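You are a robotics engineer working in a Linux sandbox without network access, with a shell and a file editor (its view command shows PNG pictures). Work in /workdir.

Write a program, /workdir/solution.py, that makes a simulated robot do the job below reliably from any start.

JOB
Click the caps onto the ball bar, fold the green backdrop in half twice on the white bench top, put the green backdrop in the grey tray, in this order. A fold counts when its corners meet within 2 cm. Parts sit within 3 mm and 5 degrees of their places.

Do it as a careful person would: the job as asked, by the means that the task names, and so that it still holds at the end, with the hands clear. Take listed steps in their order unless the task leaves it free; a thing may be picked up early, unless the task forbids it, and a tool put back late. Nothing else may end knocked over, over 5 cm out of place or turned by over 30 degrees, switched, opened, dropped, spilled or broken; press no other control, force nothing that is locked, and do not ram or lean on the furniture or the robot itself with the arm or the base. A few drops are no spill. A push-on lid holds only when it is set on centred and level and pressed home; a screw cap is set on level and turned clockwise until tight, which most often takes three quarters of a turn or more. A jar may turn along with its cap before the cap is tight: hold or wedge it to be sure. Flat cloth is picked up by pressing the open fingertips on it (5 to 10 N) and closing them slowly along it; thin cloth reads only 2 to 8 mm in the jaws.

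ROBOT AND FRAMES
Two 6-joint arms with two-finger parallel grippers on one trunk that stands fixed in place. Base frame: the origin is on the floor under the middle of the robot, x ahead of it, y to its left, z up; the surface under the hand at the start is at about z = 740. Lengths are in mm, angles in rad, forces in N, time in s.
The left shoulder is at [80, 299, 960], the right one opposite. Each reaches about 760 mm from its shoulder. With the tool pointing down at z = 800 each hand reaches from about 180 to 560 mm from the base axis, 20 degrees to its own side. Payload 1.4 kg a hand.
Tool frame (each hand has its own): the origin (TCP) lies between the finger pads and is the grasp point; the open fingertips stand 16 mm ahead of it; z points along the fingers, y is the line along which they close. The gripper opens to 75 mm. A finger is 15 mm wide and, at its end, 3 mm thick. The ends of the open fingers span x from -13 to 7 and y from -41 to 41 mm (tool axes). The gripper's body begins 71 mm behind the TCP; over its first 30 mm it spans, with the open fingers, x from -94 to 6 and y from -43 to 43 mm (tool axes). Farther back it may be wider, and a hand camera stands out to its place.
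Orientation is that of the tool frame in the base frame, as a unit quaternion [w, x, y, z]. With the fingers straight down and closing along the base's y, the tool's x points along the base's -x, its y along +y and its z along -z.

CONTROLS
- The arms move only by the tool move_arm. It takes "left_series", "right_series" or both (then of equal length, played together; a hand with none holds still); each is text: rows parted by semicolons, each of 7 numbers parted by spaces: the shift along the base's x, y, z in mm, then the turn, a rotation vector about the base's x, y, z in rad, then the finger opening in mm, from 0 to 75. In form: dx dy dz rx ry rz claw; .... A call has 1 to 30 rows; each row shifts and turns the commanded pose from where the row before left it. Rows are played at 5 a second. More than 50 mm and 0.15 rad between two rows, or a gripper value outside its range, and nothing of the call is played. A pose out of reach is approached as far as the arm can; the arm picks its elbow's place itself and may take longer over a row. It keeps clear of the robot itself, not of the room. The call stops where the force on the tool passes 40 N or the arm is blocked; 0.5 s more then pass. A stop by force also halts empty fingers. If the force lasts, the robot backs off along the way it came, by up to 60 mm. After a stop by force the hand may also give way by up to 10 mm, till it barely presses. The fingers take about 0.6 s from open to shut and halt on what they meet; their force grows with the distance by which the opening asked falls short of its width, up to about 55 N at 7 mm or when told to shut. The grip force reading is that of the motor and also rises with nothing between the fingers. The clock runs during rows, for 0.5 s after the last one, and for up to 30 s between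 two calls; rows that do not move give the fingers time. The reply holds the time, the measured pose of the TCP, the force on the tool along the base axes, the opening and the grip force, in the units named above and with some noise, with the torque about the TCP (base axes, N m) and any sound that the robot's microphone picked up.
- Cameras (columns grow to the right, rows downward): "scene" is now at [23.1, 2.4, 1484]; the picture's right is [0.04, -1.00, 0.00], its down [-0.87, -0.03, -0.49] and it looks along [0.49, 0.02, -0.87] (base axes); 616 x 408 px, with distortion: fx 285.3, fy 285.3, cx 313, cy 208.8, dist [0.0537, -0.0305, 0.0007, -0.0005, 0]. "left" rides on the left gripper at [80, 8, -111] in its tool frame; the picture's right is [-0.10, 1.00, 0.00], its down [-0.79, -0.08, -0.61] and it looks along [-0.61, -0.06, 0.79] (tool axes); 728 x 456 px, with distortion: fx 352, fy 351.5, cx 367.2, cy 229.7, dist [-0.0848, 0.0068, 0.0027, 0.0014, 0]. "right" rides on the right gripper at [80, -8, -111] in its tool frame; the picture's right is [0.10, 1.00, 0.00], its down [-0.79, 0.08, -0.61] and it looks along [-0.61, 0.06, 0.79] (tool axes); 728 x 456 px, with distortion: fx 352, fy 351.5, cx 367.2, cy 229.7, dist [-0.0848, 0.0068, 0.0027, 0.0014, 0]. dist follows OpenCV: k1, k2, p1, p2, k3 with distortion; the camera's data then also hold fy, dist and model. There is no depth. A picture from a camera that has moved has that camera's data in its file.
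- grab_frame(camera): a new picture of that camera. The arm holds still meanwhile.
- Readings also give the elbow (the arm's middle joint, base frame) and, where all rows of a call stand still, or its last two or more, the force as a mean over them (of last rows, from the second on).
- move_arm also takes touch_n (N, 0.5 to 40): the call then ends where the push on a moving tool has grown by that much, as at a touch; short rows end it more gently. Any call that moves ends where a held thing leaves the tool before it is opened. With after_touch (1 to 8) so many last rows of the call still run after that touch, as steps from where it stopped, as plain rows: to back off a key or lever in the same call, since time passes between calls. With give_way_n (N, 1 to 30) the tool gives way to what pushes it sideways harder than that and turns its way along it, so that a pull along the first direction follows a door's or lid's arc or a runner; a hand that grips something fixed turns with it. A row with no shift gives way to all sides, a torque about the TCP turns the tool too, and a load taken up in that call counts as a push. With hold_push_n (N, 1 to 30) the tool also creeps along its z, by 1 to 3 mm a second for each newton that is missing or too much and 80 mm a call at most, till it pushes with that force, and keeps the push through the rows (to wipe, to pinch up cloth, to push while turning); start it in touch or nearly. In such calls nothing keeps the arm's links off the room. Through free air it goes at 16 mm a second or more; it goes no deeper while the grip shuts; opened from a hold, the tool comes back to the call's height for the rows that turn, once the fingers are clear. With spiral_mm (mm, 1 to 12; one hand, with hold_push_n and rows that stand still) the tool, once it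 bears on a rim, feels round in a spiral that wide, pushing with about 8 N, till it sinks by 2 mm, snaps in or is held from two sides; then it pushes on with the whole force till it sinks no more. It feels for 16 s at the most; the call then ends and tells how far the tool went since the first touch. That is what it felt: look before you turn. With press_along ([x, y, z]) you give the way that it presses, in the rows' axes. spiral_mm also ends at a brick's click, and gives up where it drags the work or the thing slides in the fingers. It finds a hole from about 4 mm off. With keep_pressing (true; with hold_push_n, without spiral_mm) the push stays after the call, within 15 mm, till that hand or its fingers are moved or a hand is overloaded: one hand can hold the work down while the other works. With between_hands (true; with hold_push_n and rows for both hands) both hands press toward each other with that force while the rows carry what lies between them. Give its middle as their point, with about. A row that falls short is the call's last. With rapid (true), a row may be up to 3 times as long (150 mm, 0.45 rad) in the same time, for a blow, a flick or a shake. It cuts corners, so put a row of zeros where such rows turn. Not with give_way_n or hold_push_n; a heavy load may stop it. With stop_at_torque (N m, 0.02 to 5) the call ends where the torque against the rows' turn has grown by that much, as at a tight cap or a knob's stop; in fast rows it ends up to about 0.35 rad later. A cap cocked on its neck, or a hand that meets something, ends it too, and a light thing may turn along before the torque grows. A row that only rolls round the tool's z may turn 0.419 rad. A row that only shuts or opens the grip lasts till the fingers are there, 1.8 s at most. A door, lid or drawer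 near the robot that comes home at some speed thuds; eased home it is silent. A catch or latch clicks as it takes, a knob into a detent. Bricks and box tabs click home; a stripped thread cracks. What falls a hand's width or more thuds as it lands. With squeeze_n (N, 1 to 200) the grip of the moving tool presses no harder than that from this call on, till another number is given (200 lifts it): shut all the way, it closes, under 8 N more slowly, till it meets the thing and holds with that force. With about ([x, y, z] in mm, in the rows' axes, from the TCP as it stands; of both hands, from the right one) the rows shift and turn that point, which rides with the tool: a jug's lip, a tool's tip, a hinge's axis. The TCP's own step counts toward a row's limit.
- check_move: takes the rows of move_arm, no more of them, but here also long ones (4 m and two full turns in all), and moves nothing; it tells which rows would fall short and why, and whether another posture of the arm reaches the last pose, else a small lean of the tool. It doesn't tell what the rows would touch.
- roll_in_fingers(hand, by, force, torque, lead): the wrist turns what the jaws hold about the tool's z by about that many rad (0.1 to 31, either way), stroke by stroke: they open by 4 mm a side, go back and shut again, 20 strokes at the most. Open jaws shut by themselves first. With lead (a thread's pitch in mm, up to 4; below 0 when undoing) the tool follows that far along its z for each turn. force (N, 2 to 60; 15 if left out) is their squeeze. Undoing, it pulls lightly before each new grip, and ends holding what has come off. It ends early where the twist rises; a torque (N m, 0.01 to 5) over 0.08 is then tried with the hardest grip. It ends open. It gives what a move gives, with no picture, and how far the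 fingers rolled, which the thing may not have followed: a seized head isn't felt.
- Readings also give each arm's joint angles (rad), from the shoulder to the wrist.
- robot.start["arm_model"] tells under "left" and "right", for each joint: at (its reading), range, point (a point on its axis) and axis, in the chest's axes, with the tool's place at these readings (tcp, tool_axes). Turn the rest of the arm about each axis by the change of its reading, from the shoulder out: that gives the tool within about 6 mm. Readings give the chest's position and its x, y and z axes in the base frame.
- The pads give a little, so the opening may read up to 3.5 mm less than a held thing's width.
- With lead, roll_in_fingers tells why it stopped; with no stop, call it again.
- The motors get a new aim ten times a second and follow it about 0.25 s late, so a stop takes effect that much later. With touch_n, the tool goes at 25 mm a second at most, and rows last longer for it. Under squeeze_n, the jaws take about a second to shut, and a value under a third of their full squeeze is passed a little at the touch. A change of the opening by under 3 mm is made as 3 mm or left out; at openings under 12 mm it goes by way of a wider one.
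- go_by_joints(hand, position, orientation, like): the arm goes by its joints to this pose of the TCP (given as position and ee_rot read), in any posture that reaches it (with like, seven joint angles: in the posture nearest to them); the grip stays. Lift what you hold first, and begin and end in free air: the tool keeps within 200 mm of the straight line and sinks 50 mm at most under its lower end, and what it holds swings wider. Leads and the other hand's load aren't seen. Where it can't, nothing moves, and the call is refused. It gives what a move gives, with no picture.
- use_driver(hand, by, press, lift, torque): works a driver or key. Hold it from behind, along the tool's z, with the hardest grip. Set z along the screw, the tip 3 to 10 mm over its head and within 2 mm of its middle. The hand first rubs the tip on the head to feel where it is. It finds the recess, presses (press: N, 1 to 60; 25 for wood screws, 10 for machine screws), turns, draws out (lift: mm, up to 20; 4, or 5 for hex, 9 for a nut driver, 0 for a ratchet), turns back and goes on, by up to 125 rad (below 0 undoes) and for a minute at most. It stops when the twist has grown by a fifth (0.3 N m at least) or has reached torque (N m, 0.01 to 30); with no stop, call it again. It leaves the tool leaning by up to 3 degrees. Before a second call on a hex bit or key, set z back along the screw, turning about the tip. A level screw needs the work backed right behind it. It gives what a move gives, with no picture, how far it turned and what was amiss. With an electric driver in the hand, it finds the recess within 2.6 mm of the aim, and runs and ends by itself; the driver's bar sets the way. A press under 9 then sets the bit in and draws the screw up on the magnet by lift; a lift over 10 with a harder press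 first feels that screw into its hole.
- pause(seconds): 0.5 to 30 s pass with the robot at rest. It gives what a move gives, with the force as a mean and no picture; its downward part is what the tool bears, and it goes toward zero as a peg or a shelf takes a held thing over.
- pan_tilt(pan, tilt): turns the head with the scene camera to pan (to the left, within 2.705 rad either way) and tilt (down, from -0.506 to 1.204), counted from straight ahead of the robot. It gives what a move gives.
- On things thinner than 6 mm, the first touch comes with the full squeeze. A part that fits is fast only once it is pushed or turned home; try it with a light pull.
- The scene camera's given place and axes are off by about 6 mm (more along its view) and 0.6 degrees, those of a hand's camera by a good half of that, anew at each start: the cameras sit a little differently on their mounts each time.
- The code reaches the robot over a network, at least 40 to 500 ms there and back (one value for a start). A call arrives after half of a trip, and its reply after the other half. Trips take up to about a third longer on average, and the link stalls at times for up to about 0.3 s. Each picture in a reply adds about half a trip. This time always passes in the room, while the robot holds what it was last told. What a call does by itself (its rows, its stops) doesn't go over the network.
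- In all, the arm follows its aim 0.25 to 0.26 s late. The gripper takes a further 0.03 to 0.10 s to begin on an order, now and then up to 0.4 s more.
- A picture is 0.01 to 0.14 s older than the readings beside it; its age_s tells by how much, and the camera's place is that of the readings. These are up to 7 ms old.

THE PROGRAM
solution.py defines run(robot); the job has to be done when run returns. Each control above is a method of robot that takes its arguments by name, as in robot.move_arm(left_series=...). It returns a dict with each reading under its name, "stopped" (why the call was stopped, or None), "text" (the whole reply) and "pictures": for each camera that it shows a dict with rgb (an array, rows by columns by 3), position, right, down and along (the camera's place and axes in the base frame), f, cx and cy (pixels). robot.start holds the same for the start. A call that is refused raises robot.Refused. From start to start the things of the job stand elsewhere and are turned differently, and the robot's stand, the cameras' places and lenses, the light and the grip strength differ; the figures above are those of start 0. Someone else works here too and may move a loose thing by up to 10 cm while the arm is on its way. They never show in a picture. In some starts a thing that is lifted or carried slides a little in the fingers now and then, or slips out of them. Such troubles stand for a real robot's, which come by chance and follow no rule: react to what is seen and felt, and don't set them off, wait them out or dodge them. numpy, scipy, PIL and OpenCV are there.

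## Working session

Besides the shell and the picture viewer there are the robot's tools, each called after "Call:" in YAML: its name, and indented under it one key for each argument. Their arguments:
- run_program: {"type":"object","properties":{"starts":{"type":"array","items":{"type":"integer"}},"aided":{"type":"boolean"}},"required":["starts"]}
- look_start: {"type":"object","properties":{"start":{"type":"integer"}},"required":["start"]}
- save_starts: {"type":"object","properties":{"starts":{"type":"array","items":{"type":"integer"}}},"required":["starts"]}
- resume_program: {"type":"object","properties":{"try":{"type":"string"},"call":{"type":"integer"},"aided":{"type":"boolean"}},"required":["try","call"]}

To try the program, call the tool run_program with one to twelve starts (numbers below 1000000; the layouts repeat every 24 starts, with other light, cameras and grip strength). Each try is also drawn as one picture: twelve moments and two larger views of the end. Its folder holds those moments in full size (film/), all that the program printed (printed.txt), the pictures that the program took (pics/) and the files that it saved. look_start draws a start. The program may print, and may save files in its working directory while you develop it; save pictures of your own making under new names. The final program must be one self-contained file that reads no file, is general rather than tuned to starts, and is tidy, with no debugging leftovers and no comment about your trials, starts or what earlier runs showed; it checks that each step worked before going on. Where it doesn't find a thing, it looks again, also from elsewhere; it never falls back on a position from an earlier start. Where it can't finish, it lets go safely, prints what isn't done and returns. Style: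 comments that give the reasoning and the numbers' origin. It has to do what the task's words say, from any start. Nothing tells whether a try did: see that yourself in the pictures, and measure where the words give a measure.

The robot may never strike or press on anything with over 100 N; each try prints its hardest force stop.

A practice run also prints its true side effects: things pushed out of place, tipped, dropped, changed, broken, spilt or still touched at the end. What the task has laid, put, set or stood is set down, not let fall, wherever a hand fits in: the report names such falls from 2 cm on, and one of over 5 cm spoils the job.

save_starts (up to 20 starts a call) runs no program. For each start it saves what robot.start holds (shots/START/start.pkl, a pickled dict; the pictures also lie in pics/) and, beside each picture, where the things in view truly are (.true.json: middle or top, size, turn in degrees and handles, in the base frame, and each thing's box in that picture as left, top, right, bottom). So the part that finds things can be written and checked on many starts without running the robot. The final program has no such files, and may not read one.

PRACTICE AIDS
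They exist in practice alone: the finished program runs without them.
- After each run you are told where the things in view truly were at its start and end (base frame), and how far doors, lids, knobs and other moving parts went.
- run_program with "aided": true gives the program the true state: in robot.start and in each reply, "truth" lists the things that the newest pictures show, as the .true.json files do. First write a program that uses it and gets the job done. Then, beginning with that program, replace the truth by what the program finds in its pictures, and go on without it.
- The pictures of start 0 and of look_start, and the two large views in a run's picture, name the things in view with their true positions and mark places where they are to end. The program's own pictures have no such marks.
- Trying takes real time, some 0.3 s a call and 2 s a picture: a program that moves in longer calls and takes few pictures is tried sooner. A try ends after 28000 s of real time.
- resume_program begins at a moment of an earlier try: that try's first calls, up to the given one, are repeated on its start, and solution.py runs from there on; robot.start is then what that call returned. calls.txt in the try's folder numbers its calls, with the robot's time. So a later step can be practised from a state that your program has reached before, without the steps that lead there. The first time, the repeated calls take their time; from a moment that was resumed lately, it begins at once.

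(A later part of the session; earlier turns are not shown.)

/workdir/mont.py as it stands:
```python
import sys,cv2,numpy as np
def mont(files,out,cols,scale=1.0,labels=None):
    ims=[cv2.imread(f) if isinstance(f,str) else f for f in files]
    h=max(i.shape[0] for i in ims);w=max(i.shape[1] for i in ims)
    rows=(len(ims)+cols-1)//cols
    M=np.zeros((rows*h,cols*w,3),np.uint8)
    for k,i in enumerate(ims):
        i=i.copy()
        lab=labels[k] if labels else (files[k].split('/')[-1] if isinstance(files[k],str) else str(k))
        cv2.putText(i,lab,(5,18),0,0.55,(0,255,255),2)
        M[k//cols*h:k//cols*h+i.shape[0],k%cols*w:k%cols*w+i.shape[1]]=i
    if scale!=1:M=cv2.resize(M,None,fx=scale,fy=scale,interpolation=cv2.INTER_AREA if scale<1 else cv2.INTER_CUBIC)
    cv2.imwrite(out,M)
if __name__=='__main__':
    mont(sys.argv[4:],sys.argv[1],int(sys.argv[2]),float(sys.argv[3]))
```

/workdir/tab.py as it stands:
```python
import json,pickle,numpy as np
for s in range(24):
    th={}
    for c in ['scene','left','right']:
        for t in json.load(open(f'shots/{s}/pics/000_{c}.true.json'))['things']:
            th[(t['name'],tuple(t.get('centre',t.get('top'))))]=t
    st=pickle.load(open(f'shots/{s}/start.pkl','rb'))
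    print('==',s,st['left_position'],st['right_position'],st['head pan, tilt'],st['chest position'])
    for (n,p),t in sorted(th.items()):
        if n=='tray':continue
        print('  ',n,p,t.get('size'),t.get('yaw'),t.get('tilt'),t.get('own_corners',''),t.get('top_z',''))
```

View /workdir/v/a.png

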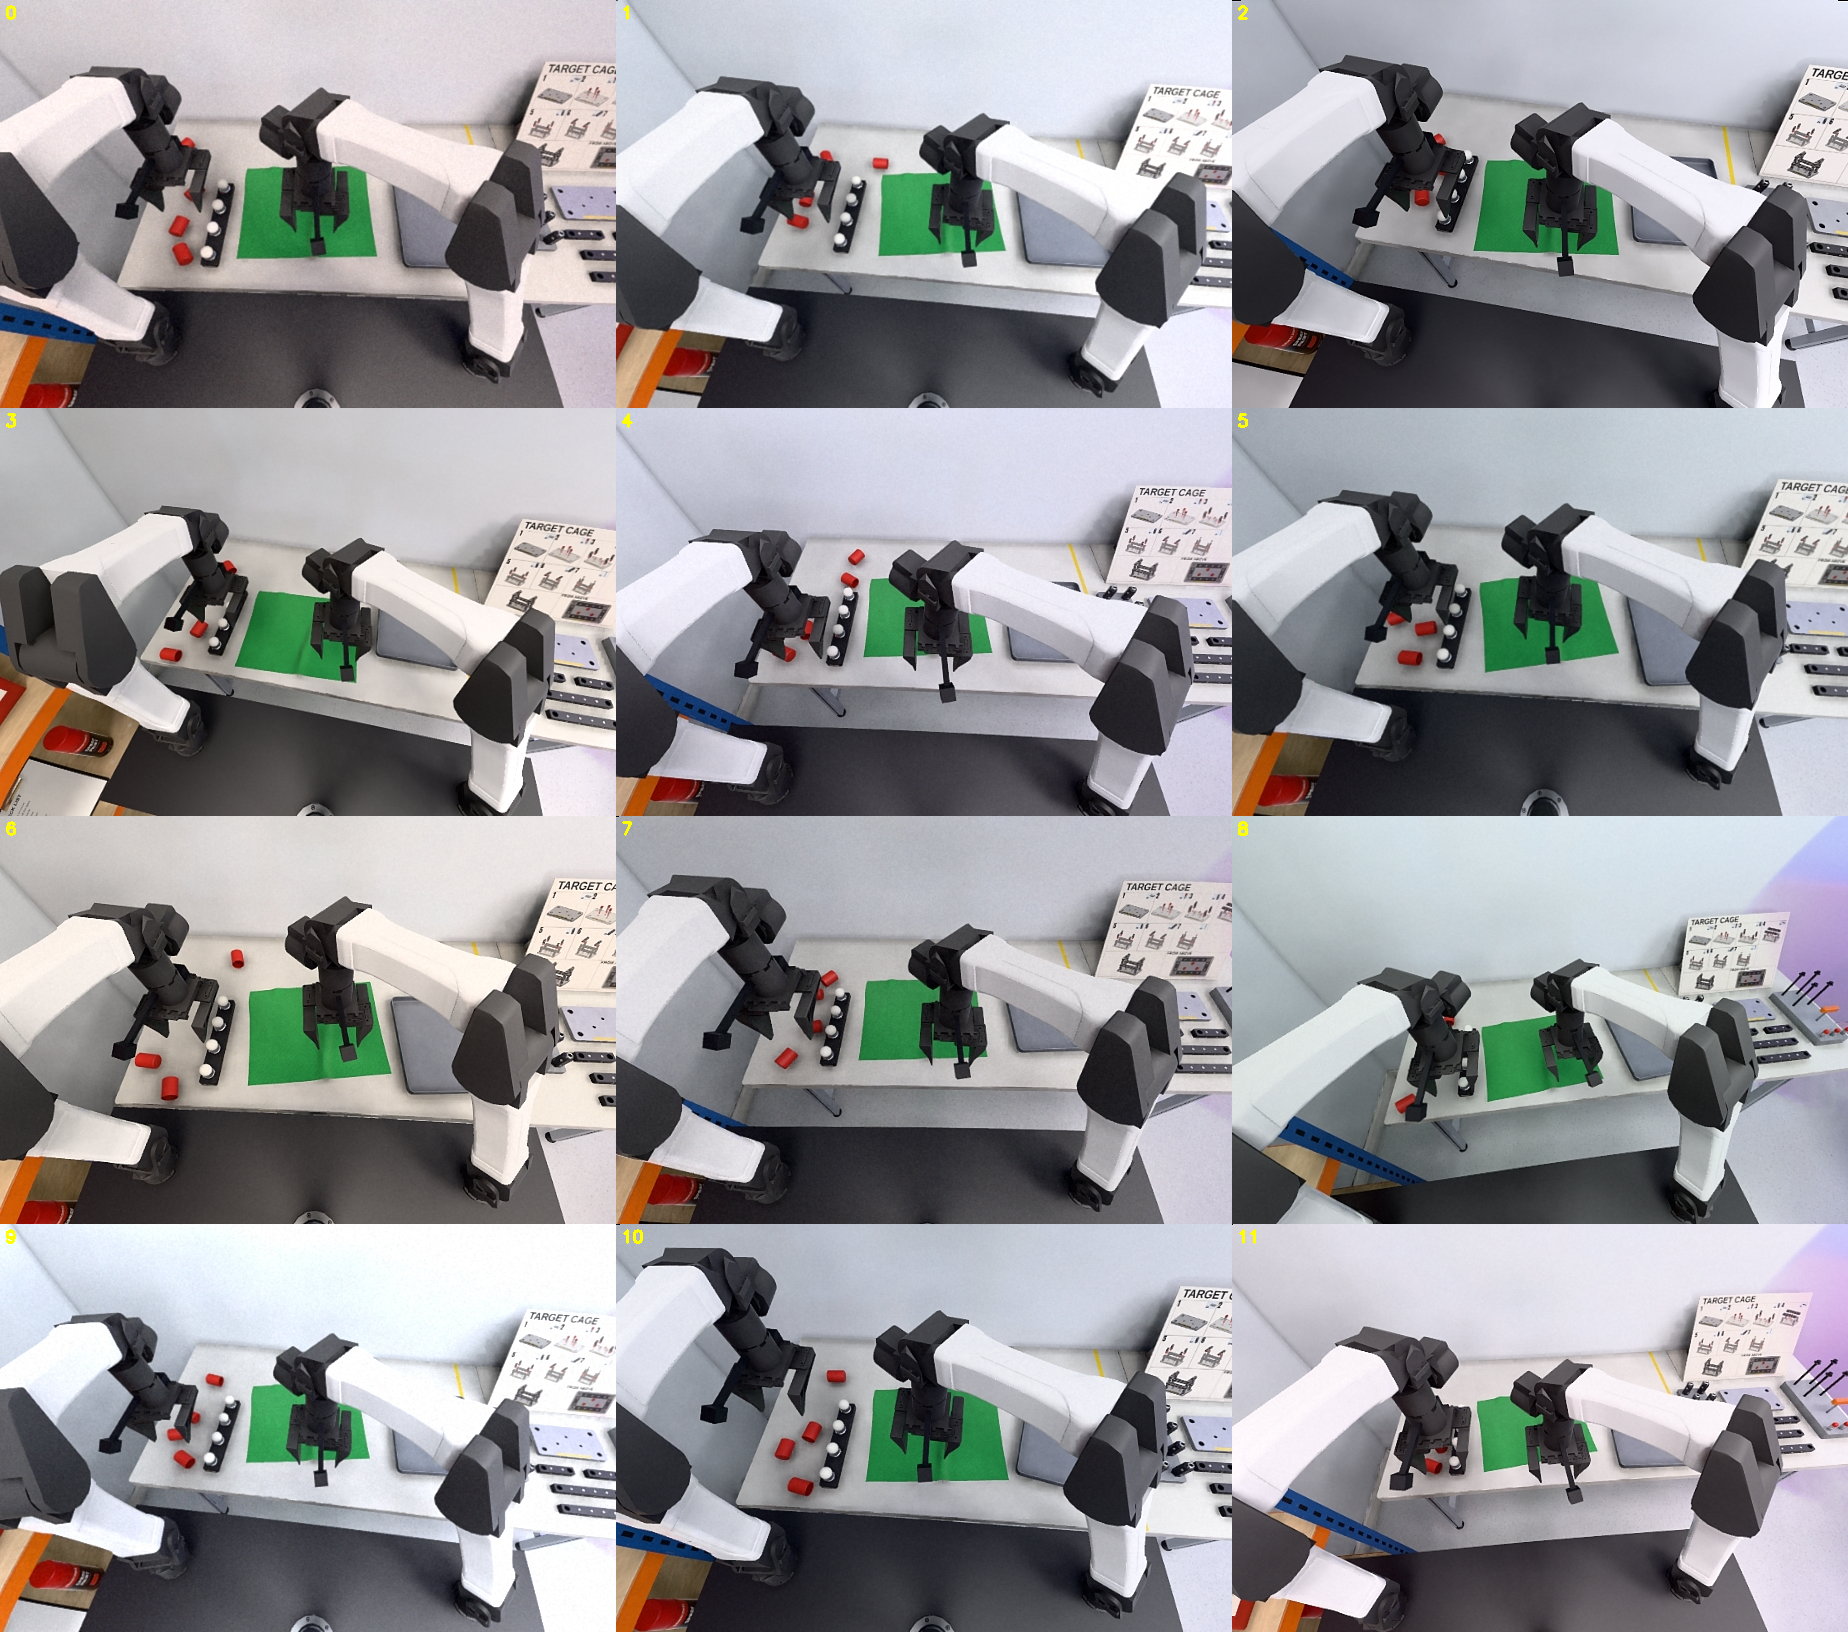

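View /workdir/v/c.png

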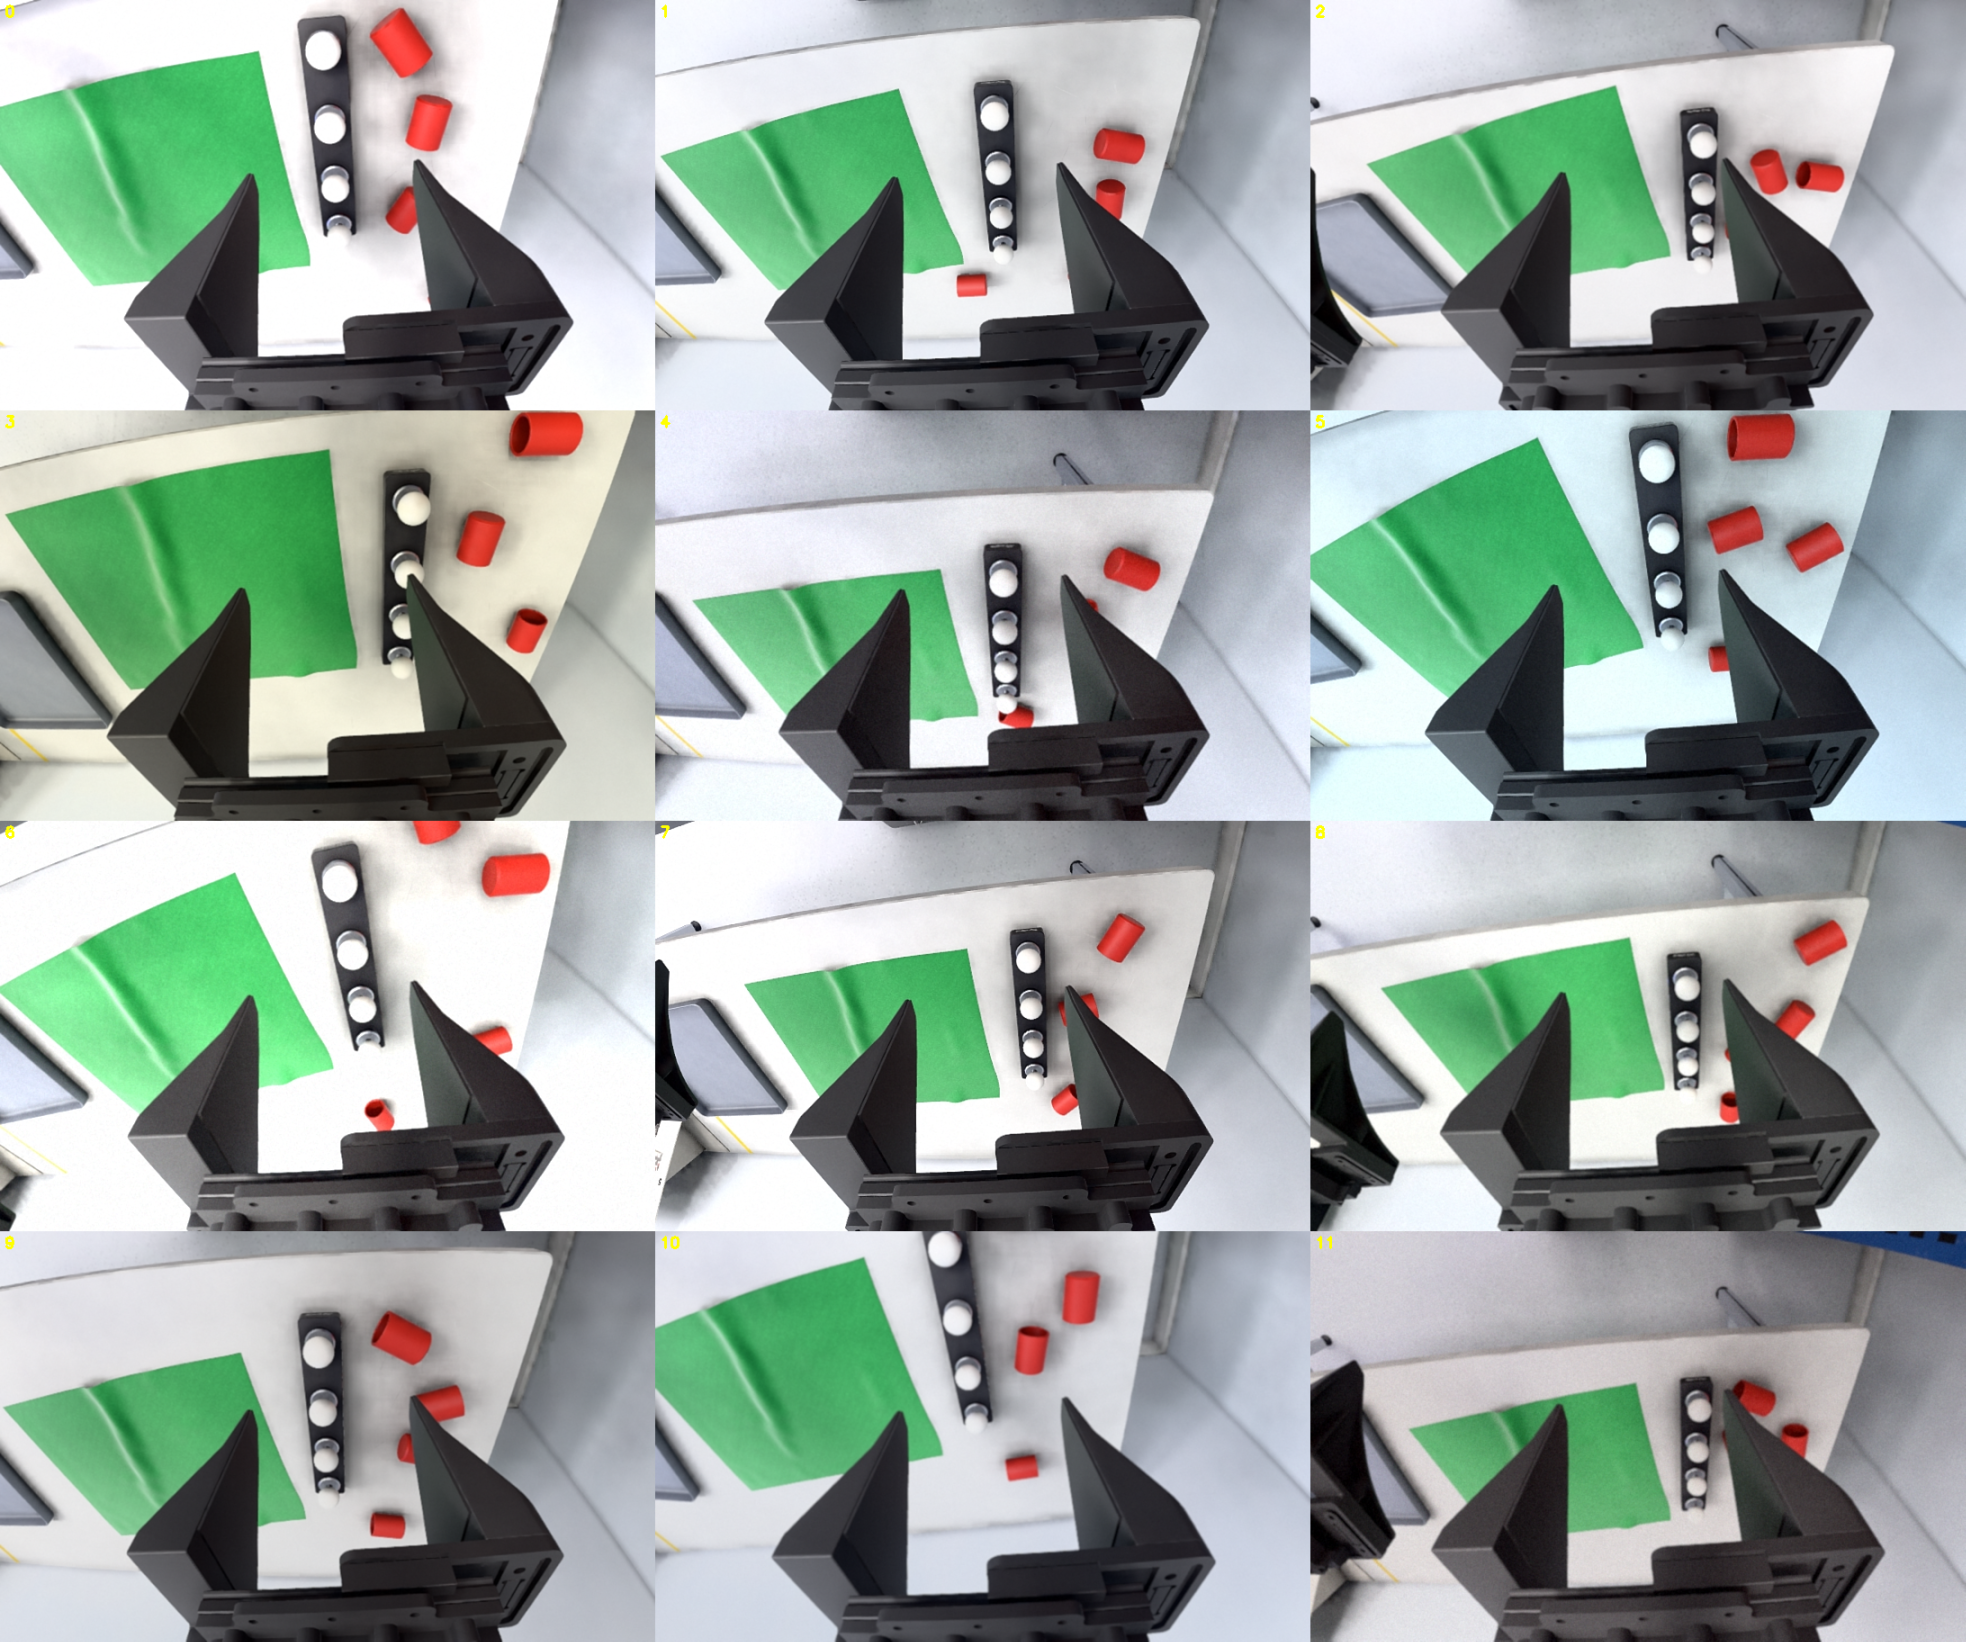

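```bash
cd /workdir
cat > k0.py <<'E'
import pickle,numpy as np
from scipy.spatial.transform import Rotation as Rot
np.set_printoptions(precision=2,suppress=True,linewidth=160)
for s in [0,1,5]:
    st=pickle.load(open(f'shots/{s}/start.pkl','rb'))
    for h in ['left','right']:
        m=st['arm_model'][h]
        at=np.array(m['at']);P=np.array(m['point']);A=np.array(m['axis'])
        q=np.array([0,0,0,np.pi/2,0,np.pi/2,0])
        R=np.eye(3);t=np.zeros(3)
        print(s,h)
        for i in range(7):
            if i==2: continue
            print('  ',i,R@P[i]+t,R@A[i])
            r=Rot.from_rotvec(A[i]/np.linalg.norm(A[i])*(q[i]-at[i])).as_matrix()
            t=R@(P[i]-r@P[i])+t;R=R@r
        print('   tcp',R@m['tcp']+t,(R@np.array(m['tool_axes']).T).T.ravel())
    for c,p in st['pictures'].items(): print(c,p['f'],p['fy'],p['cx'],p['cy'],p['dist'],p['rgb'].shape)
E
python3 k0.py; python3 -c "
from mont import *
import cv2
a=cv2.imread('shots/3/pics/000_left.png')[0:330,400:728];b=cv2.imread('shots/0/pics/000_right.png')[50:380,400:728]
mont([a,b],'v/a.png',2,2.6)"
```

```text
0 left
   0 [ 60.  300.  -40.9] [ 0.  0. -1.]
   1 [ 80.01 300.02  -0.  ] [0. 1. 0.]
   3 [ 80.   299.99 264.04] [0. 1. 0.]
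   4 [325.   300.01 324.  ] [ 0.  1. -0.]
   5 [398.99 299.97 363.54] [-0. -0.  1.]
   6 [434.31 300.03 323.98] [-1.  0. -0.]
   tcp [565.28 299.96 280.01] [ 0. -0. -1. -0.  1. -0.  1. -0.  0.]
0 right
   0 [  60.  -300.   -40.9] [0. 0. 1.]
   1 [  80.04 -299.95   -0.  ] [0. 1. 0.]
   3 [  80.05 -300.01  263.99] [0. 1. 0.]
   4 [ 325.01 -299.98  324.  ] [0. 1. 0.]
   5 [ 399.06 -300.02  363.51] [-0. -0. -1.]
   6 [ 434.33 -300.01  323.92] [ 1. -0. -0.]
   tcp [ 565.31 -299.93  280.  ] [-0. -0. -1.  0.  1. -0.  1. -0. -0.]
scene 285.3 285.3 313.0 208.8 [ 0.05 -0.03  0.   -0.    0.  ] (408, 616, 3)
right 352.0 351.5 367.2 229.7 [-0.08  0.01  0.    0.    0.  ] (456, 728, 3)
left 352.0 351.5 367.2 229.7 [-0.08  0.01  0.    0.    0.  ] (456, 728, 3)
1 left
   0 [ 60.  300.  -40.9] [ 0.  0. -1.]
   1 [ 79.96 299.96   0.  ] [0. 1. 0.]
   3 [ 79.98 299.96 264.01] [ 0.  1. -0.]
   4 [325.02 299.91 324.  ] [ 0.  1. -0.]
   5 [398.95 299.95 363.42] [-0.  0.  1.]
   6 [434.32 299.95 323.92] [-1. -0. -0.]
   tcp [565.26 300.   280.02] [ 0. -0. -1.  0.  1. -0.  1.  0.  0.]
1 right
   0 [  60.  -300.   -40.9] [0. 0. 1.]
   1 [  79.95 -299.97    0.  ] [-0.  1.  0.]
   3 [  80.02 -299.93  264.03] [-0.  1. -0.]
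   4 [ 325.03 -299.96  324.02] [-0.  1. -0.]
   5 [ 399.04 -299.98  363.55] [-0. -0. -1.]
   6 [ 434.33 -299.98  323.94] [ 1.  0. -0.]
   tcp [ 565.36 -299.94  279.92] [-0.  0. -1. -0.  1.  0.  1.  0. -0.]
scene 263.8 263.9 313.0 208.8 [ 0.05 -0.03  0.   -0.    0.  ] (408, 616, 3)
right 352.0 351.5 367.2 229.7 [-0.08  0.01  0.    0.    0.  ] (456, 728, 3)
left 352.0 351.5 367.2 229.7 [-0.08  0.01  0.    0.    0.  ] (456, 728, 3)
5 left
   0 [ 60.  300.  -40.9] [ 0.  0. -1.]
   1 [ 80.01 299.98   0.  ] [0. 1. 0.]
   3 [ 80.04 300.03 264.  ] [0. 1. 0.]
   4 [324.98 299.93 323.97] [0. 1. 0.]
   5 [398.93 300.01 363.52] [-0. -0.  1.]
   6 [434.28 299.99 324.  ] [-1.  0. -0.]
   tcp [565.31 299.99 280.06] [ 0.  0. -1.  0.  1.  0.  1. -0.  0.]
5 right
   0 [  60.  -300.   -40.9] [0. 0. 1.]
   1 [  79.98 -299.95   -0.  ] [-0.  1.  0.]
   3 [  79.98 -299.99  264.06] [-0.  1.  0.]
   4 [ 324.94 -299.96  324.07] [-0.  1.  0.]
   5 [ 398.97 -299.95  363.62] [ 0. -0. -1.]
   6 [ 434.24 -299.97  324.13] [1. 0. 0.]
   tcp [ 565.28 -300.02  280.19] [ 0. -0. -1. -0.  1. -0.  1.  0.  0.]
scene 278.8 278.8 313.0 208.8 [ 0.05 -0.03  0.   -0.    0.  ] (408, 616, 3)
right 352.0 351.5 367.2 229.7 [-0.08  0.01  0.    0.    0.  ] (456, 728, 3)
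left 352.0 351.5 367.2 229.7 [-0.08  0.01  0.    0.    0.  ] (456, 728, 3)
```

View /workdir/v/a.png

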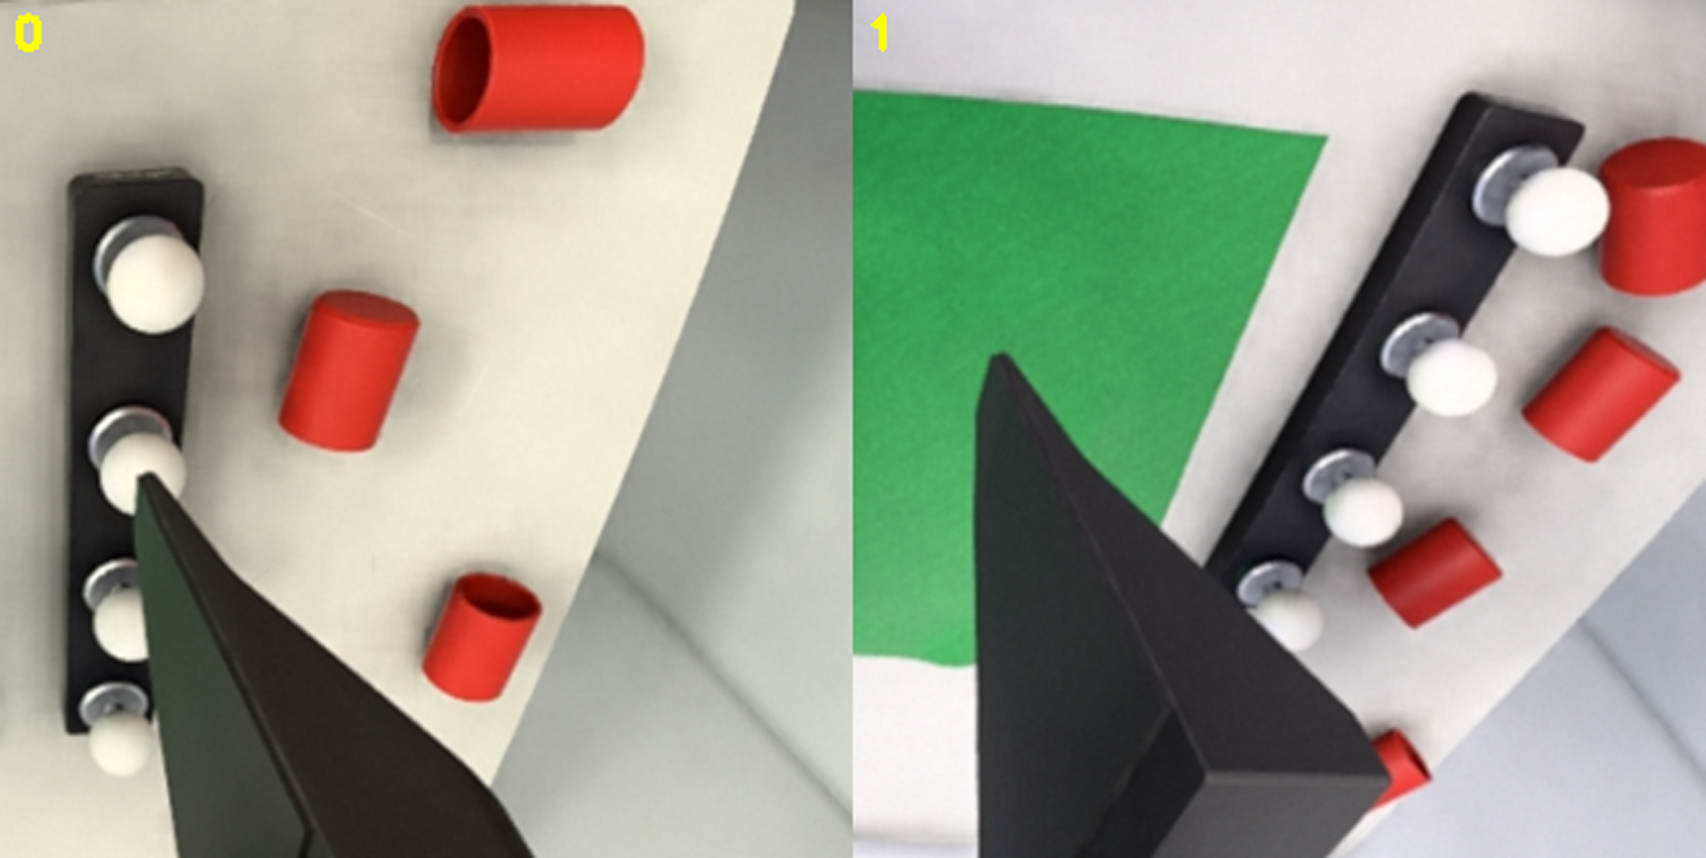

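```bash
cd /workdir; cat > kin.py <<'E'
import numpy as np
from scipy.spatial.transform import Rotation as Rot
np.set_printoptions(precision=2,suppress=True,linewidth=170)
SIDE={'left':1.0,'right':-1.0}
LO=np.array([-2.583,-1.536,0,0.035,-1.536,0.035,-2.059]);HI=np.array([3.019,2.059,0,3.054,1.536,3.107,2.059])
def rx(a): c,s=np.cos(a),np.sin(a); return np.array([[1,0,0],[0,c,-s],[0,s,c]])
def ry(a): c,s=np.cos(a),np.sin(a); return np.array([[c,0,s],[0,1,0],[-s,0,c]])
def rz(a): c,s=np.cos(a),np.sin(a); return np.array([[c,-s,0],[s,c,0],[0,0,1]])
T0=np.array([[0,0,1.],[0,1,0],[-1,0,0]])
DOWN=np.diag([-1.,1,-1])
def fk(h,q,links=False):
    s=SIDE[h]
    R=rz(-s*q[0]);p=np.array([60,300*s,960.])+R@[20,0,0];sh=p
    R=R@ry(q[1]);p=p+R@[0,0,264.];el=p
    R=R@ry(q[3]-np.pi/2);p=p+R@[245.,0,60];w1=p
    R=R@ry(q[4]);p=p+R@[74.,0,0];w2=p
    R=R@rz(s*(q[5]-np.pi/2))@rx(-s*q[6])
    p=p+R@[166.3,0,-44.]
    return (p,R@T0,(sh,el,w1,w2)) if links else (p,R@T0)
def ik(h,p,R):
    s=SIDE[h]
    W=p-166.3*R[:,2]-44*R[:,0]-[60,300*s,960.]
    az=np.arctan2(W[1],W[0]);M=rz(-az)@R@T0.T
    yaw=np.arcsin(np.clip(M[1,0],-1,1));pitch=np.arctan2(-M[2,0],M[0,0])
    if pitch<-np.pi/2:pitch+=2*np.pi
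    roll=np.arctan2(-M[1,2],M[1,1])
    u=np.hypot(W[0],W[1])-20-74*np.cos(pitch);v=W[2]+74*np.sin(pitch)
    L1,L2=264.,np.hypot(245,60);d=np.hypot(u,v)
    c=(d*d-L1*L1-L2*L2)/(2*L1*L2)
    if abs(c)>1:return None
    e=np.arccos(c)
    q1=np.arctan2(u,v)-np.arctan2(L2*np.sin(e),L1+L2*c)
    q3=e+np.arctan2(60,245)
    return np.array([-s*az,q1,0,q3,pitch-q1-q3+np.pi/2,np.pi/2+s*yaw,-s*roll])
def margin(q):
    if q is None:return -9
    m=np.minimum(q-LO,HI-q);m[2]=9;return m.min()
def quat(R): x,y,z,w=Rot.from_matrix(R).as_quat();return [float(w),float(x),float(y),float(z)]
def qmat(q): return Rot.from_quat([q[1],q[2],q[3],q[0]]).as_matrix()
def rotvec(R): return Rot.from_matrix(R).as_rotvec()
def expm(v): return Rot.from_rotvec(v).as_matrix()
E
python3 -c "
from kin import *
import pickle
for s in range(4):
    st=pickle.load(open(f'shots/{s}/start.pkl','rb'))
    for h in SIDE:
        q=np.array(st[h+'_joint angles']);p,R=fk(h,q);print(p-st[h+'_position'],rotvec(R@qmat(st[h+'_ee_rot']).T)*57.3,(ik(h,p,R)-q))
"
cat > solution.py <<'E'
import sys,os,time
sys.path.insert(0,'/workdir')
def run(robot):
    print(os.getcwd(), os.path.exists('/workdir/kin.py'))
    import numpy as np
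    def show(r): print(r['text'].replace('\n',' | '));print()
    r=robot.move_arm(left_series='20 0 0 0 0 0 75');show(r);print(r.keys(),r['pictures'].keys())
    r=robot.move_arm(left_series='0 0 0 0 0 0 75');show(r)
    r=robot.move_arm(left_series='0 0 0 0 0 0 75');show(r)
    r=robot.move_arm(left_series='-20 0 0 0 0 0 75');show(r)
    r=robot.grab_frame(camera='left');show(r);print(r.keys(),r['pictures'].keys())
    r=robot.check_move(left_series='400 0 0 0 0 0 75');show(r);print(r)
    r=robot.go_by_joints(hand='right',position=[250,-450,1000],orientation=[0,0,1,0]);show(r)
    r=robot.go_by_joints(hand='left',position=[380,290,900],orientation=[0,0,1,0]);show(r)
    r=robot.pause(seconds=1);show(r)
    r=robot.grab_frame(camera='left')
    r=robot.pan_tilt(pan=0.9,tilt=0.8);show(r)
    r=robot.grab_frame(camera='scene')
    r=robot.move_arm(left_series='0 0 0 0 0 0 0');show(r)
    r=robot.grab_frame(camera='left')
E
```

```text
[0.08 0.24 0.1 ] [-0.01  0.    0.06] [-0.  0.  0. -0.  0.  0. -0.]
[ 0.27 -0.22  0.23] [ 0.01 -0.06  0.07] [ 0.  0.  0. -0.  0.  0.  0.]
[-0.38 -0.14 -0.18] [-0.03 -0.02 -0.  ] [ 0.  0.  0.  0. -0.  0.  0.]
[-0.03  0.01  0.24] [-0.07 -0.    0.11] [ 0. -0.  0.  0.  0.  0.  0.]
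[-0.08  0.18 -0.22] [ 0.07  0.15 -0.  ] [ 0. -0.  0.  0.  0.  0.  0.]
[0.68 0.   0.05] [ 0.07  0.01 -0.06] [ 0.  0.  0. -0.  0.  0.  0.]
[-0.02  0.4   0.16] [ 0.13 -0.1  -0.07] [ 0.  0.  0. -0.  0.  0.  0.]
[ 0.08  0.08 -0.29] [-0.04  0.03  0.06] [ 0. -0.  0.  0. -0.  0.  0.]
```

Call:
run_program:
  starts: [0]
  aided: true

```text
start 0: the program ran to its end; ended at 11 s after 14 calls; force stops 0; side effects: none; picture: runs/004_start0/film.png
truly, at the start (base frame, mm): sphere cap middle [653.0, 451.0, 759.0], turned -31.0 degrees; sphere cap middle [361.0, 394.0, 759.0], turned 169.0 degrees; sphere cap middle [281.0, 362.0, 759.0], turned -144.0 degrees; sphere cap middle [476.0, 379.0, 759.0], turned 149.0 degrees; green backdrop middle [440.0, 44.0, 741.0], its own corners [[278.0, 225.0, 741.0], [296.0, -154.0, 741.0], [604.0, -137.0, 741.0], [582.0, 241.0, 742.0]], 98% lying open; white bench top top [498.0, -295.0, 740.0], turned -90.0 degrees; tray top [412.0, -342.0, 744.0], turned -90.0 degrees; ball bar middle [383.0, 290.0, 771.0], turned -90.0 degrees; grey tray middle [412.0, -342.0, 752.0], turned -90.0 degrees
truly, at the end (base frame, mm): sphere cap middle [653.0, 451.0, 759.0], turned -31.0 degrees; sphere cap middle [361.0, 394.0, 759.0], turned 169.0 degrees; sphere cap middle [281.0, 362.0, 759.0], turned -144.0 degrees; sphere cap middle [476.0, 379.0, 759.0], turned 149.0 degrees; green backdrop middle [440.0, 44.0, 741.0], its own corners [[278.0, 225.0, 741.0], [296.0, -154.0, 741.0], [604.0, -137.0, 741.0], [582.0, 241.0, 742.0]], 98% lying open; ball bar middle [383.0, 290.0, 771.0], turned -90.0 degrees; hexagon post middle [351.0, -546.0, 776.0], turned -90.0 degrees; hexagon post middle [351.0, -604.0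, 776.0], turned -90.0 degrees; hexagon post middle [409.0, -546.0, 776.0], turned -90.0 degrees; hexagon post middle [409.0, -604.0, 776.0], turned -90.0 degrees; grey tray middle [412.0, -342.0, 752.0], turned -90.0 degrees; hexagon post middle [467.0, -546.0, 776.0], turned -90.0 degrees; post holder middle [438.0, -575.0, 747.0], turned -90.0 degrees; hexagon post middle [525.0, -546.0, 776.0], turned -90.0 degrees; short cage bar middle [376.0, -712.0, 748.0], turned -90.0 degrees; long cage bar middle [260.0, -780.0, 748.0], turned -90.0 degrees
: [-0.016, 0.002, 1.0, 0.006] | left_wrist_force: [-5.0, 0.3, -1.2] | left_mean force: [-5.38, -0.21, -1.27] | left_moment: [0.04, 0.09, 0.03] | left_grip_width: 75.1 | left_finger_force: 0.0 | left_joint angles: [0.028, 0.382, 0.0, 1.695, 1.098, 1.581, 0.024] | left_elbow: [178.0, 296.9, 1205.0] | right_position: [256.0, -453.9, 997.8] | right_ee_rot: [0.002, 0.006, 1.0, -0.005] | right_wrist_force: [5.2, -3.3, 2.4] | right_mean force: [5.18, -2.86, 2.22] | right_moment: [-0.04, -0.04, -0.08] | right_grip_width: 75.1 | right_finger_force: 0.0 | right_joint angles: [-0.567, 0.044, 0.0, 1.71, 1.381, 1.576, -0.555] | right_elbow: [86.9, -317.0, 1224.0] | chest position: [-0.0, 0.1, 960.0] | chest axes: [[1.0, 0.0, 0.0], [0.0, 1.0, 0.0], [0.0, 0.0, 1.0]] | head pan, tilt: [0.035, 1.054]

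time: 9.2 | left_position: [370.2, 291.8, 900.1] | left_ee_rot: [-0.015, 0.003, 1.0, 0.006] | left_wrist_force: [-6.2, -0.6, -1.9] | left_moment: [0.02, 0.12, -0.02] | left_grip_width: 75.1 | left_finger_force: 0.1 | left_joint angles: [0.03, 0.382, 0.0, 1.693, 1.096, 1.581, 0.024] | left_elbow: [178.0, 296.9, 1205.0] | right_position: [255.9, -453.9, 997.8] | right_ee_rot: [0.002, 0.006, 1.0, -0.005] | right_wrist_force: [5.5, -2.3, 2.4] | right_moment: [-0.06, -0.03, -0.06] | right_grip_width: 75.1 | right_finger_force: 0.2 | right_joint angles: [-0.567, 0.044, 0.0, 1.71, 1.381, 1.576, -0.555] | right_elbow: [86.9, -317.0, 1224.0] | chest position: [-0.0, 0.1, 960.0] | chest axes: [[1.0, 0.0, 0.0], [0.0, 1.0, 0.0], [0.0, 0.0, 1.0]] | head pan, tilt: [0.901, 0.801]

time: 10.5 | left_position: [371.0, 291.9, 900.1] | left_ee_rot: [-0.014, 0.002, 1.0, 0.005] | left_wrist_force: [-5.5, -0.2, -1.8] | left_mean force: [-4.85, 0.22, -0.88] | left_moment: [0.06, 0.09, -0.01] | left_grip_width: 0.0 | left_finger_force: 38.4 | left_joint angles: [0.028, 0.382, 0.0, 1.693, 1.094, 1.581, 0.024] | left_elbow: [178.0, 296.9, 1205.0] | right_position: [255.8, -453.8, 997.7] | right_ee_rot: [0.002, 0.006, 1.0, -0.005] | right_wrist_force: [4.9, -2.3, 1.8] | right_mean force: [5.09, -2.69, 1.89] | right_moment: [-0.06, -0.03, -0.05] | right_grip_width: 75.1 | right_finger_force: 0.0 | right_joint angles: [-0.567, 0.044, 0.0, 1.71, 1.381, 1.576, -0.555] | right_elbow: [86.9, -317.0, 1224.0] | left joints allow a turn about the tool's z of: [2.094, -2.094] | chest position: [-0.0, 0.1, 960.0] | chest axes: [[1.0, 0.0, 0.0], [0.0, 1.0, 0.0], [0.0, 0.0, 1.0]] | head pan, tilt: [0.901, 0.799]
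```

```bash
cd /workdir; ls runs/004_start0 runs/004_start0/pics; cat runs/004_start0/calls.txt; grep -v '^$' runs/004_start0/printed.txt | sed -e 's/| chest.*//' -e 's/| right_wrist.*//' | cut -c1-420 | head -14; python3 mont.py v/a.png 2 1 runs/004_start0/pics/0[01][1-9]*.png
```

```text
runs/004_start0:
calls.txt
film
film.png
pics
printed.txt
solution.py

runs/004_start0/pics:
000_left.json
000_left.png
000_right.json
000_right.png
000_scene.json
000_scene.png
005_left.json
005_left.png
011_left.json
011_left.png
013_scene.json
013_scene.png
015_left.json
015_left.png
1 0.8 s move_arm
2 1.5 s move_arm
3 2.3 s move_arm
4 3.0 s move_arm
5 3.1 s grab_frame
6 3.2 s check_move
7 4.9 s go_by_joints
8 5.9 s go_by_joints
9 7.5 s pause
10 7.5 s grab_frame
11 9.2 s pan_tilt
12 9.3 s grab_frame
13 10.5 s move_arm
14 10.5 s grab_frame
/workdir/runs/004_start0 True
time: 0.8 | left_position: [326.6, 293.3, 964.2] | left_ee_rot: [0.01, 0.002, 1.0, 0.006] | left_wrist_force: [-5.7, 1.6, -2.7] | left_moment: [0.0, 0.0, 0.03] | left_grip_width: 75.1 | left_finger_force: 0.0 | left_joint angles: [0.03, 0.129, 0.0, 1.749, 1.244, 1.583, 0.024] | left_elbow: [114.1, 298.2, 1222.1] | right_position: [270.1, 12.8, 967.7] | right_ee_rot: [-0.002, -0.011, 1.0, 0.012] 
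dict_keys(['stopped', 'text', 'time', 'left_position', 'left_ee_rot', 'left_wrist_force', 'left_moment', 'left_grip_width', 'left_finger_force', 'left_joint angles', 'left_elbow', 'right_position', 'right_ee_rot', 'right_wrist_force', 'right_moment', 'right_grip_width', 'right_finger_force', 'right_joint angles', 'right_elbow', "left joints allow a turn about the tool's z of", 'chest position', 'chest axes', 'head pa
time: 1.5 | left_position: [327.2, 293.0, 964.3] | left_ee_rot: [0.011, 0.001, 1.0, 0.006] | left_wrist_force: [-5.6, 0.0, -2.8] | left_mean force: [-6.56, 0.02, -3.36] | left_moment: [0.01, -0.09, 0.01] | left_grip_width: 75.1 | left_finger_force: 0.0 | left_joint angles: [0.03, 0.129, 0.0, 1.745, 1.244, 1.583, 0.024] | left_elbow: [114.1, 298.2, 1222.1] | right_position: [270.1, 12.8, 967.7] | right_ee_rot: [-0.002
time: 2.3 | left_position: [327.3, 293.0, 964.4] | left_ee_rot: [0.011, 0.001, 1.0, 0.006] | left_wrist_force: [-5.8, 0.2, -2.7] | left_mean force: [-6.52, 0.21, -3.05] | left_moment: [0.03, -0.07, 0.0] | left_grip_width: 75.1 | left_finger_force: 0.1 | left_joint angles: [0.03, 0.129, 0.0, 1.745, 1.244, 1.583, 0.024] | left_elbow: [114.1, 298.2, 1222.1] | right_position: [270.1, 12.8, 967.7] | right_ee_rot: [-0.002,
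time: 3.0 | left_position: [313.5, 293.4, 962.2] | left_ee_rot: [0.002, 0.003, 1.0, 0.006] | left_wrist_force: [5.3, -0.5, 2.2] | left_moment: [0.0, -0.03, -0.01] | left_grip_width: 75.1 | left_finger_force: 0.1 | left_joint angles: [0.03, 0.096, 0.0, 1.794, 1.248, 1.583, 0.024] | left_elbow: [105.0, 299.1, 1223.0] | right_position: [270.1, 12.8, 967.7] | right_ee_rot: [-0.002, -0.01, 1.0, 0.012] 
taken
dict_keys(['stopped', 'text', 'taken', 'truth', 'pictures']) dict_keys(['left'])
left hand would fall short: row 1 (row 1: joint 4 at its end (1 is at the shoulder); short by 239.0 mm and 0.0 rad; no clear posture reaches the last pose from here)
{'stopped': None, 'text': 'left hand would fall short: row 1 (row 1: joint 4 at its end (1 is at the shoulder); short by 239.0 mm and 0.0 rad; no clear posture reaches the last pose from here)', 'left hand would fall short': 'row 1 (row 1: joint 4 at its end (1 is at the shoulder); short by 239.0 mm and 0.0 rad; no clear posture reaches the last pose from here)', 'truth': [{'name': 'sphere cap', 'centre': [653.0, 451
time: 4.9 | left_position: [313.6, 293.3, 963.2] | left_ee_rot: [0.003, 0.003, 1.0, 0.006] | left_wrist_force: [6.0, -0.8, 1.5] | left_moment: [0.0, 0.01, -0.01] | left_grip_width: 75.1 | left_finger_force: 0.1 | left_joint angles: [0.03, 0.091, 0.0, 1.796, 1.246, 1.583, 0.024] | left_elbow: [103.9, 299.0, 1222.9] | right_position: [256.6, -452.4, 998.1] | right_ee_rot: [0.003, 0.021, 1.0, -0.005] 
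time: 5.9 | left_position: [366.6, 292.0, 899.2] | left_ee_rot: [-0.022, 0.003, 1.0, 0.006] | left_wrist_force: [-6.5, 0.4, -2.1] | left_moment: [0.07, 0.12, 0.02] | left_grip_width: 75.1 | left_finger_force: 0.1 | left_joint angles: [0.03, 0.382, 0.0, 1.702, 1.103, 1.581, 0.024] | left_elbow: [178.0, 296.9, 1205.0] | right_position: [256.1, -454.0, 997.9] | right_ee_rot: [0.002, 0.006, 1.0, -0.005] 
time: 7.5 | left_position: [370.0, 292.0, 900.0] | left_ee_rot: [-0.016, 0.002, 1.0, 0.006] | left_wrist_force: [-5.0, 0.3, -1.2] | left_mean force: [-5.38, -0.21, -1.27] | left_moment: [0.04, 0.09, 0.03] | left_grip_width: 75.1 | left_finger_force: 0.0 | left_joint angles: [0.028, 0.382, 0.0, 1.695, 1.098, 1.581, 0.024] | left_elbow: [178.0, 296.9, 1205.0] | right_position: [256.0, -453.9, 997.8] | right_ee_rot: [0.
time: 9.2 | left_position: [370.2, 291.8, 900.1] | left_ee_rot: [-0.015, 0.003, 1.0, 0.006] | left_wrist_force: [-6.2, -0.6, -1.9] | left_moment: [0.02, 0.12, -0.02] | left_grip_width: 75.1 | left_finger_force: 0.1 | left_joint angles: [0.03, 0.382, 0.0, 1.693, 1.096, 1.581, 0.024] | left_elbow: [178.0, 296.9, 1205.0] | right_position: [255.9, -453.9, 997.8] | right_ee_rot: [0.002, 0.006, 1.0, -0.005] 
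```

View /workdir/v/a.png

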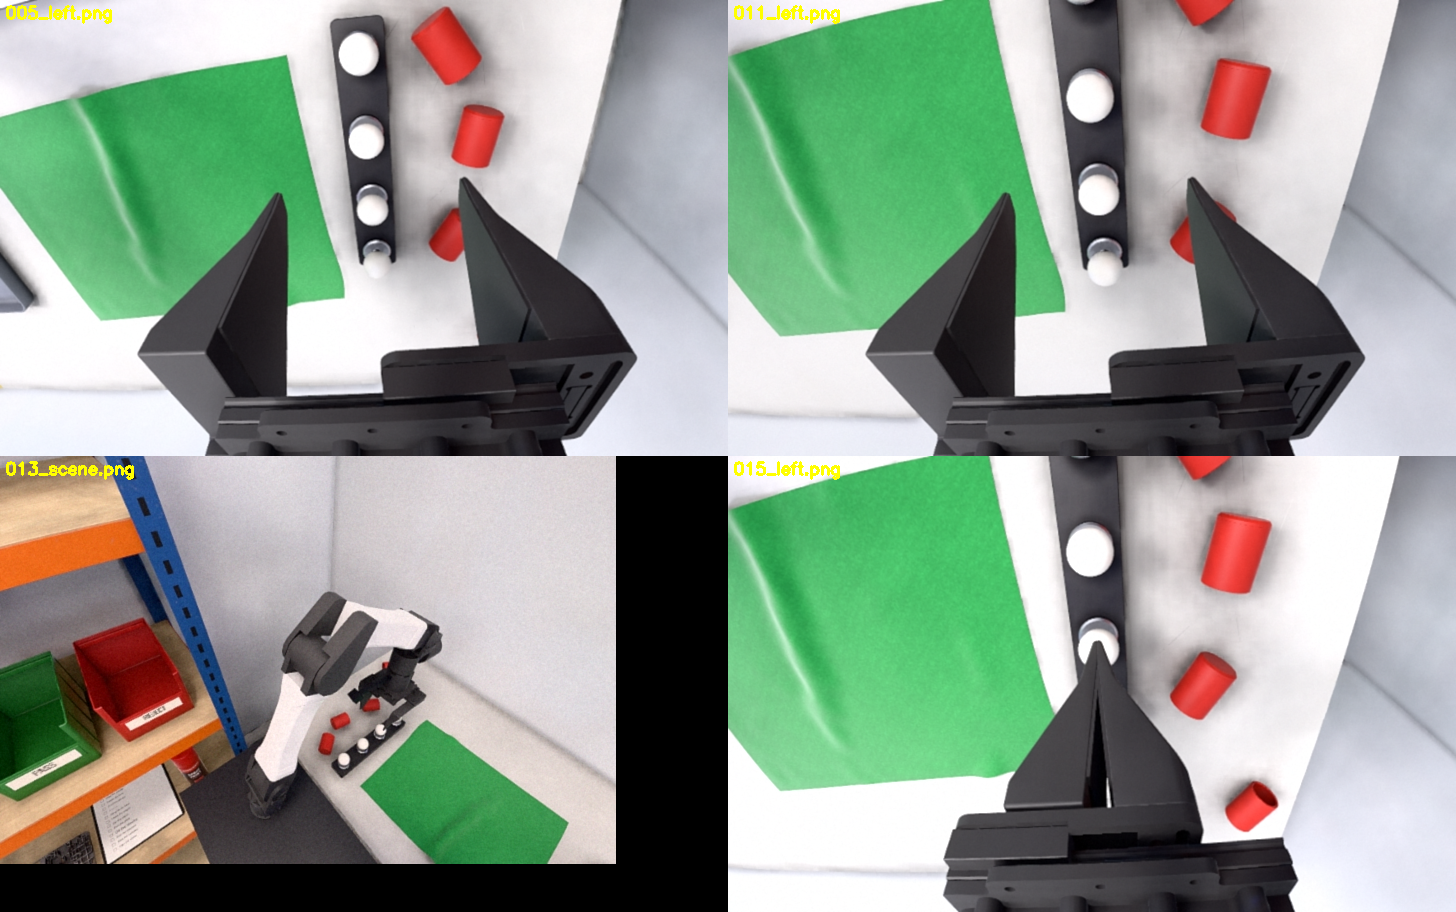

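```bash
cd /workdir; cat runs/004_start0/pics/015_left.json; echo; cat runs/004_start0/pics/013_scene.json
```

```text
{"position": [293.6, 298.3, 1013.2], "right": [0.1021, 0.9947, 0.0085], "down": [0.8023, -0.0874, 0.5904], "along": [0.5881, -0.0534, -0.807], "f": 352.0, "cx": 367.2, "cy": 229.7, "fy": 351.5, "dist": [-0.0848, 0.0068, 0.0027, 0.0014, 0], "model": "radial", "age_s": 0.032}
{"position": [6.6, 66.4, 1503.6], "right": [0.7839, -0.6209, 0.0], "down": [-0.4455, -0.5624, -0.6965], "along": [0.4325, 0.546, -0.7175], "f": 285.3, "cx": 313.0, "cy": 208.8, "fy": 285.3, "dist": [0.0537, -0.0305, 0.0007, -0.0005, 0], "model": "radial", "age_s": 0.027}
```

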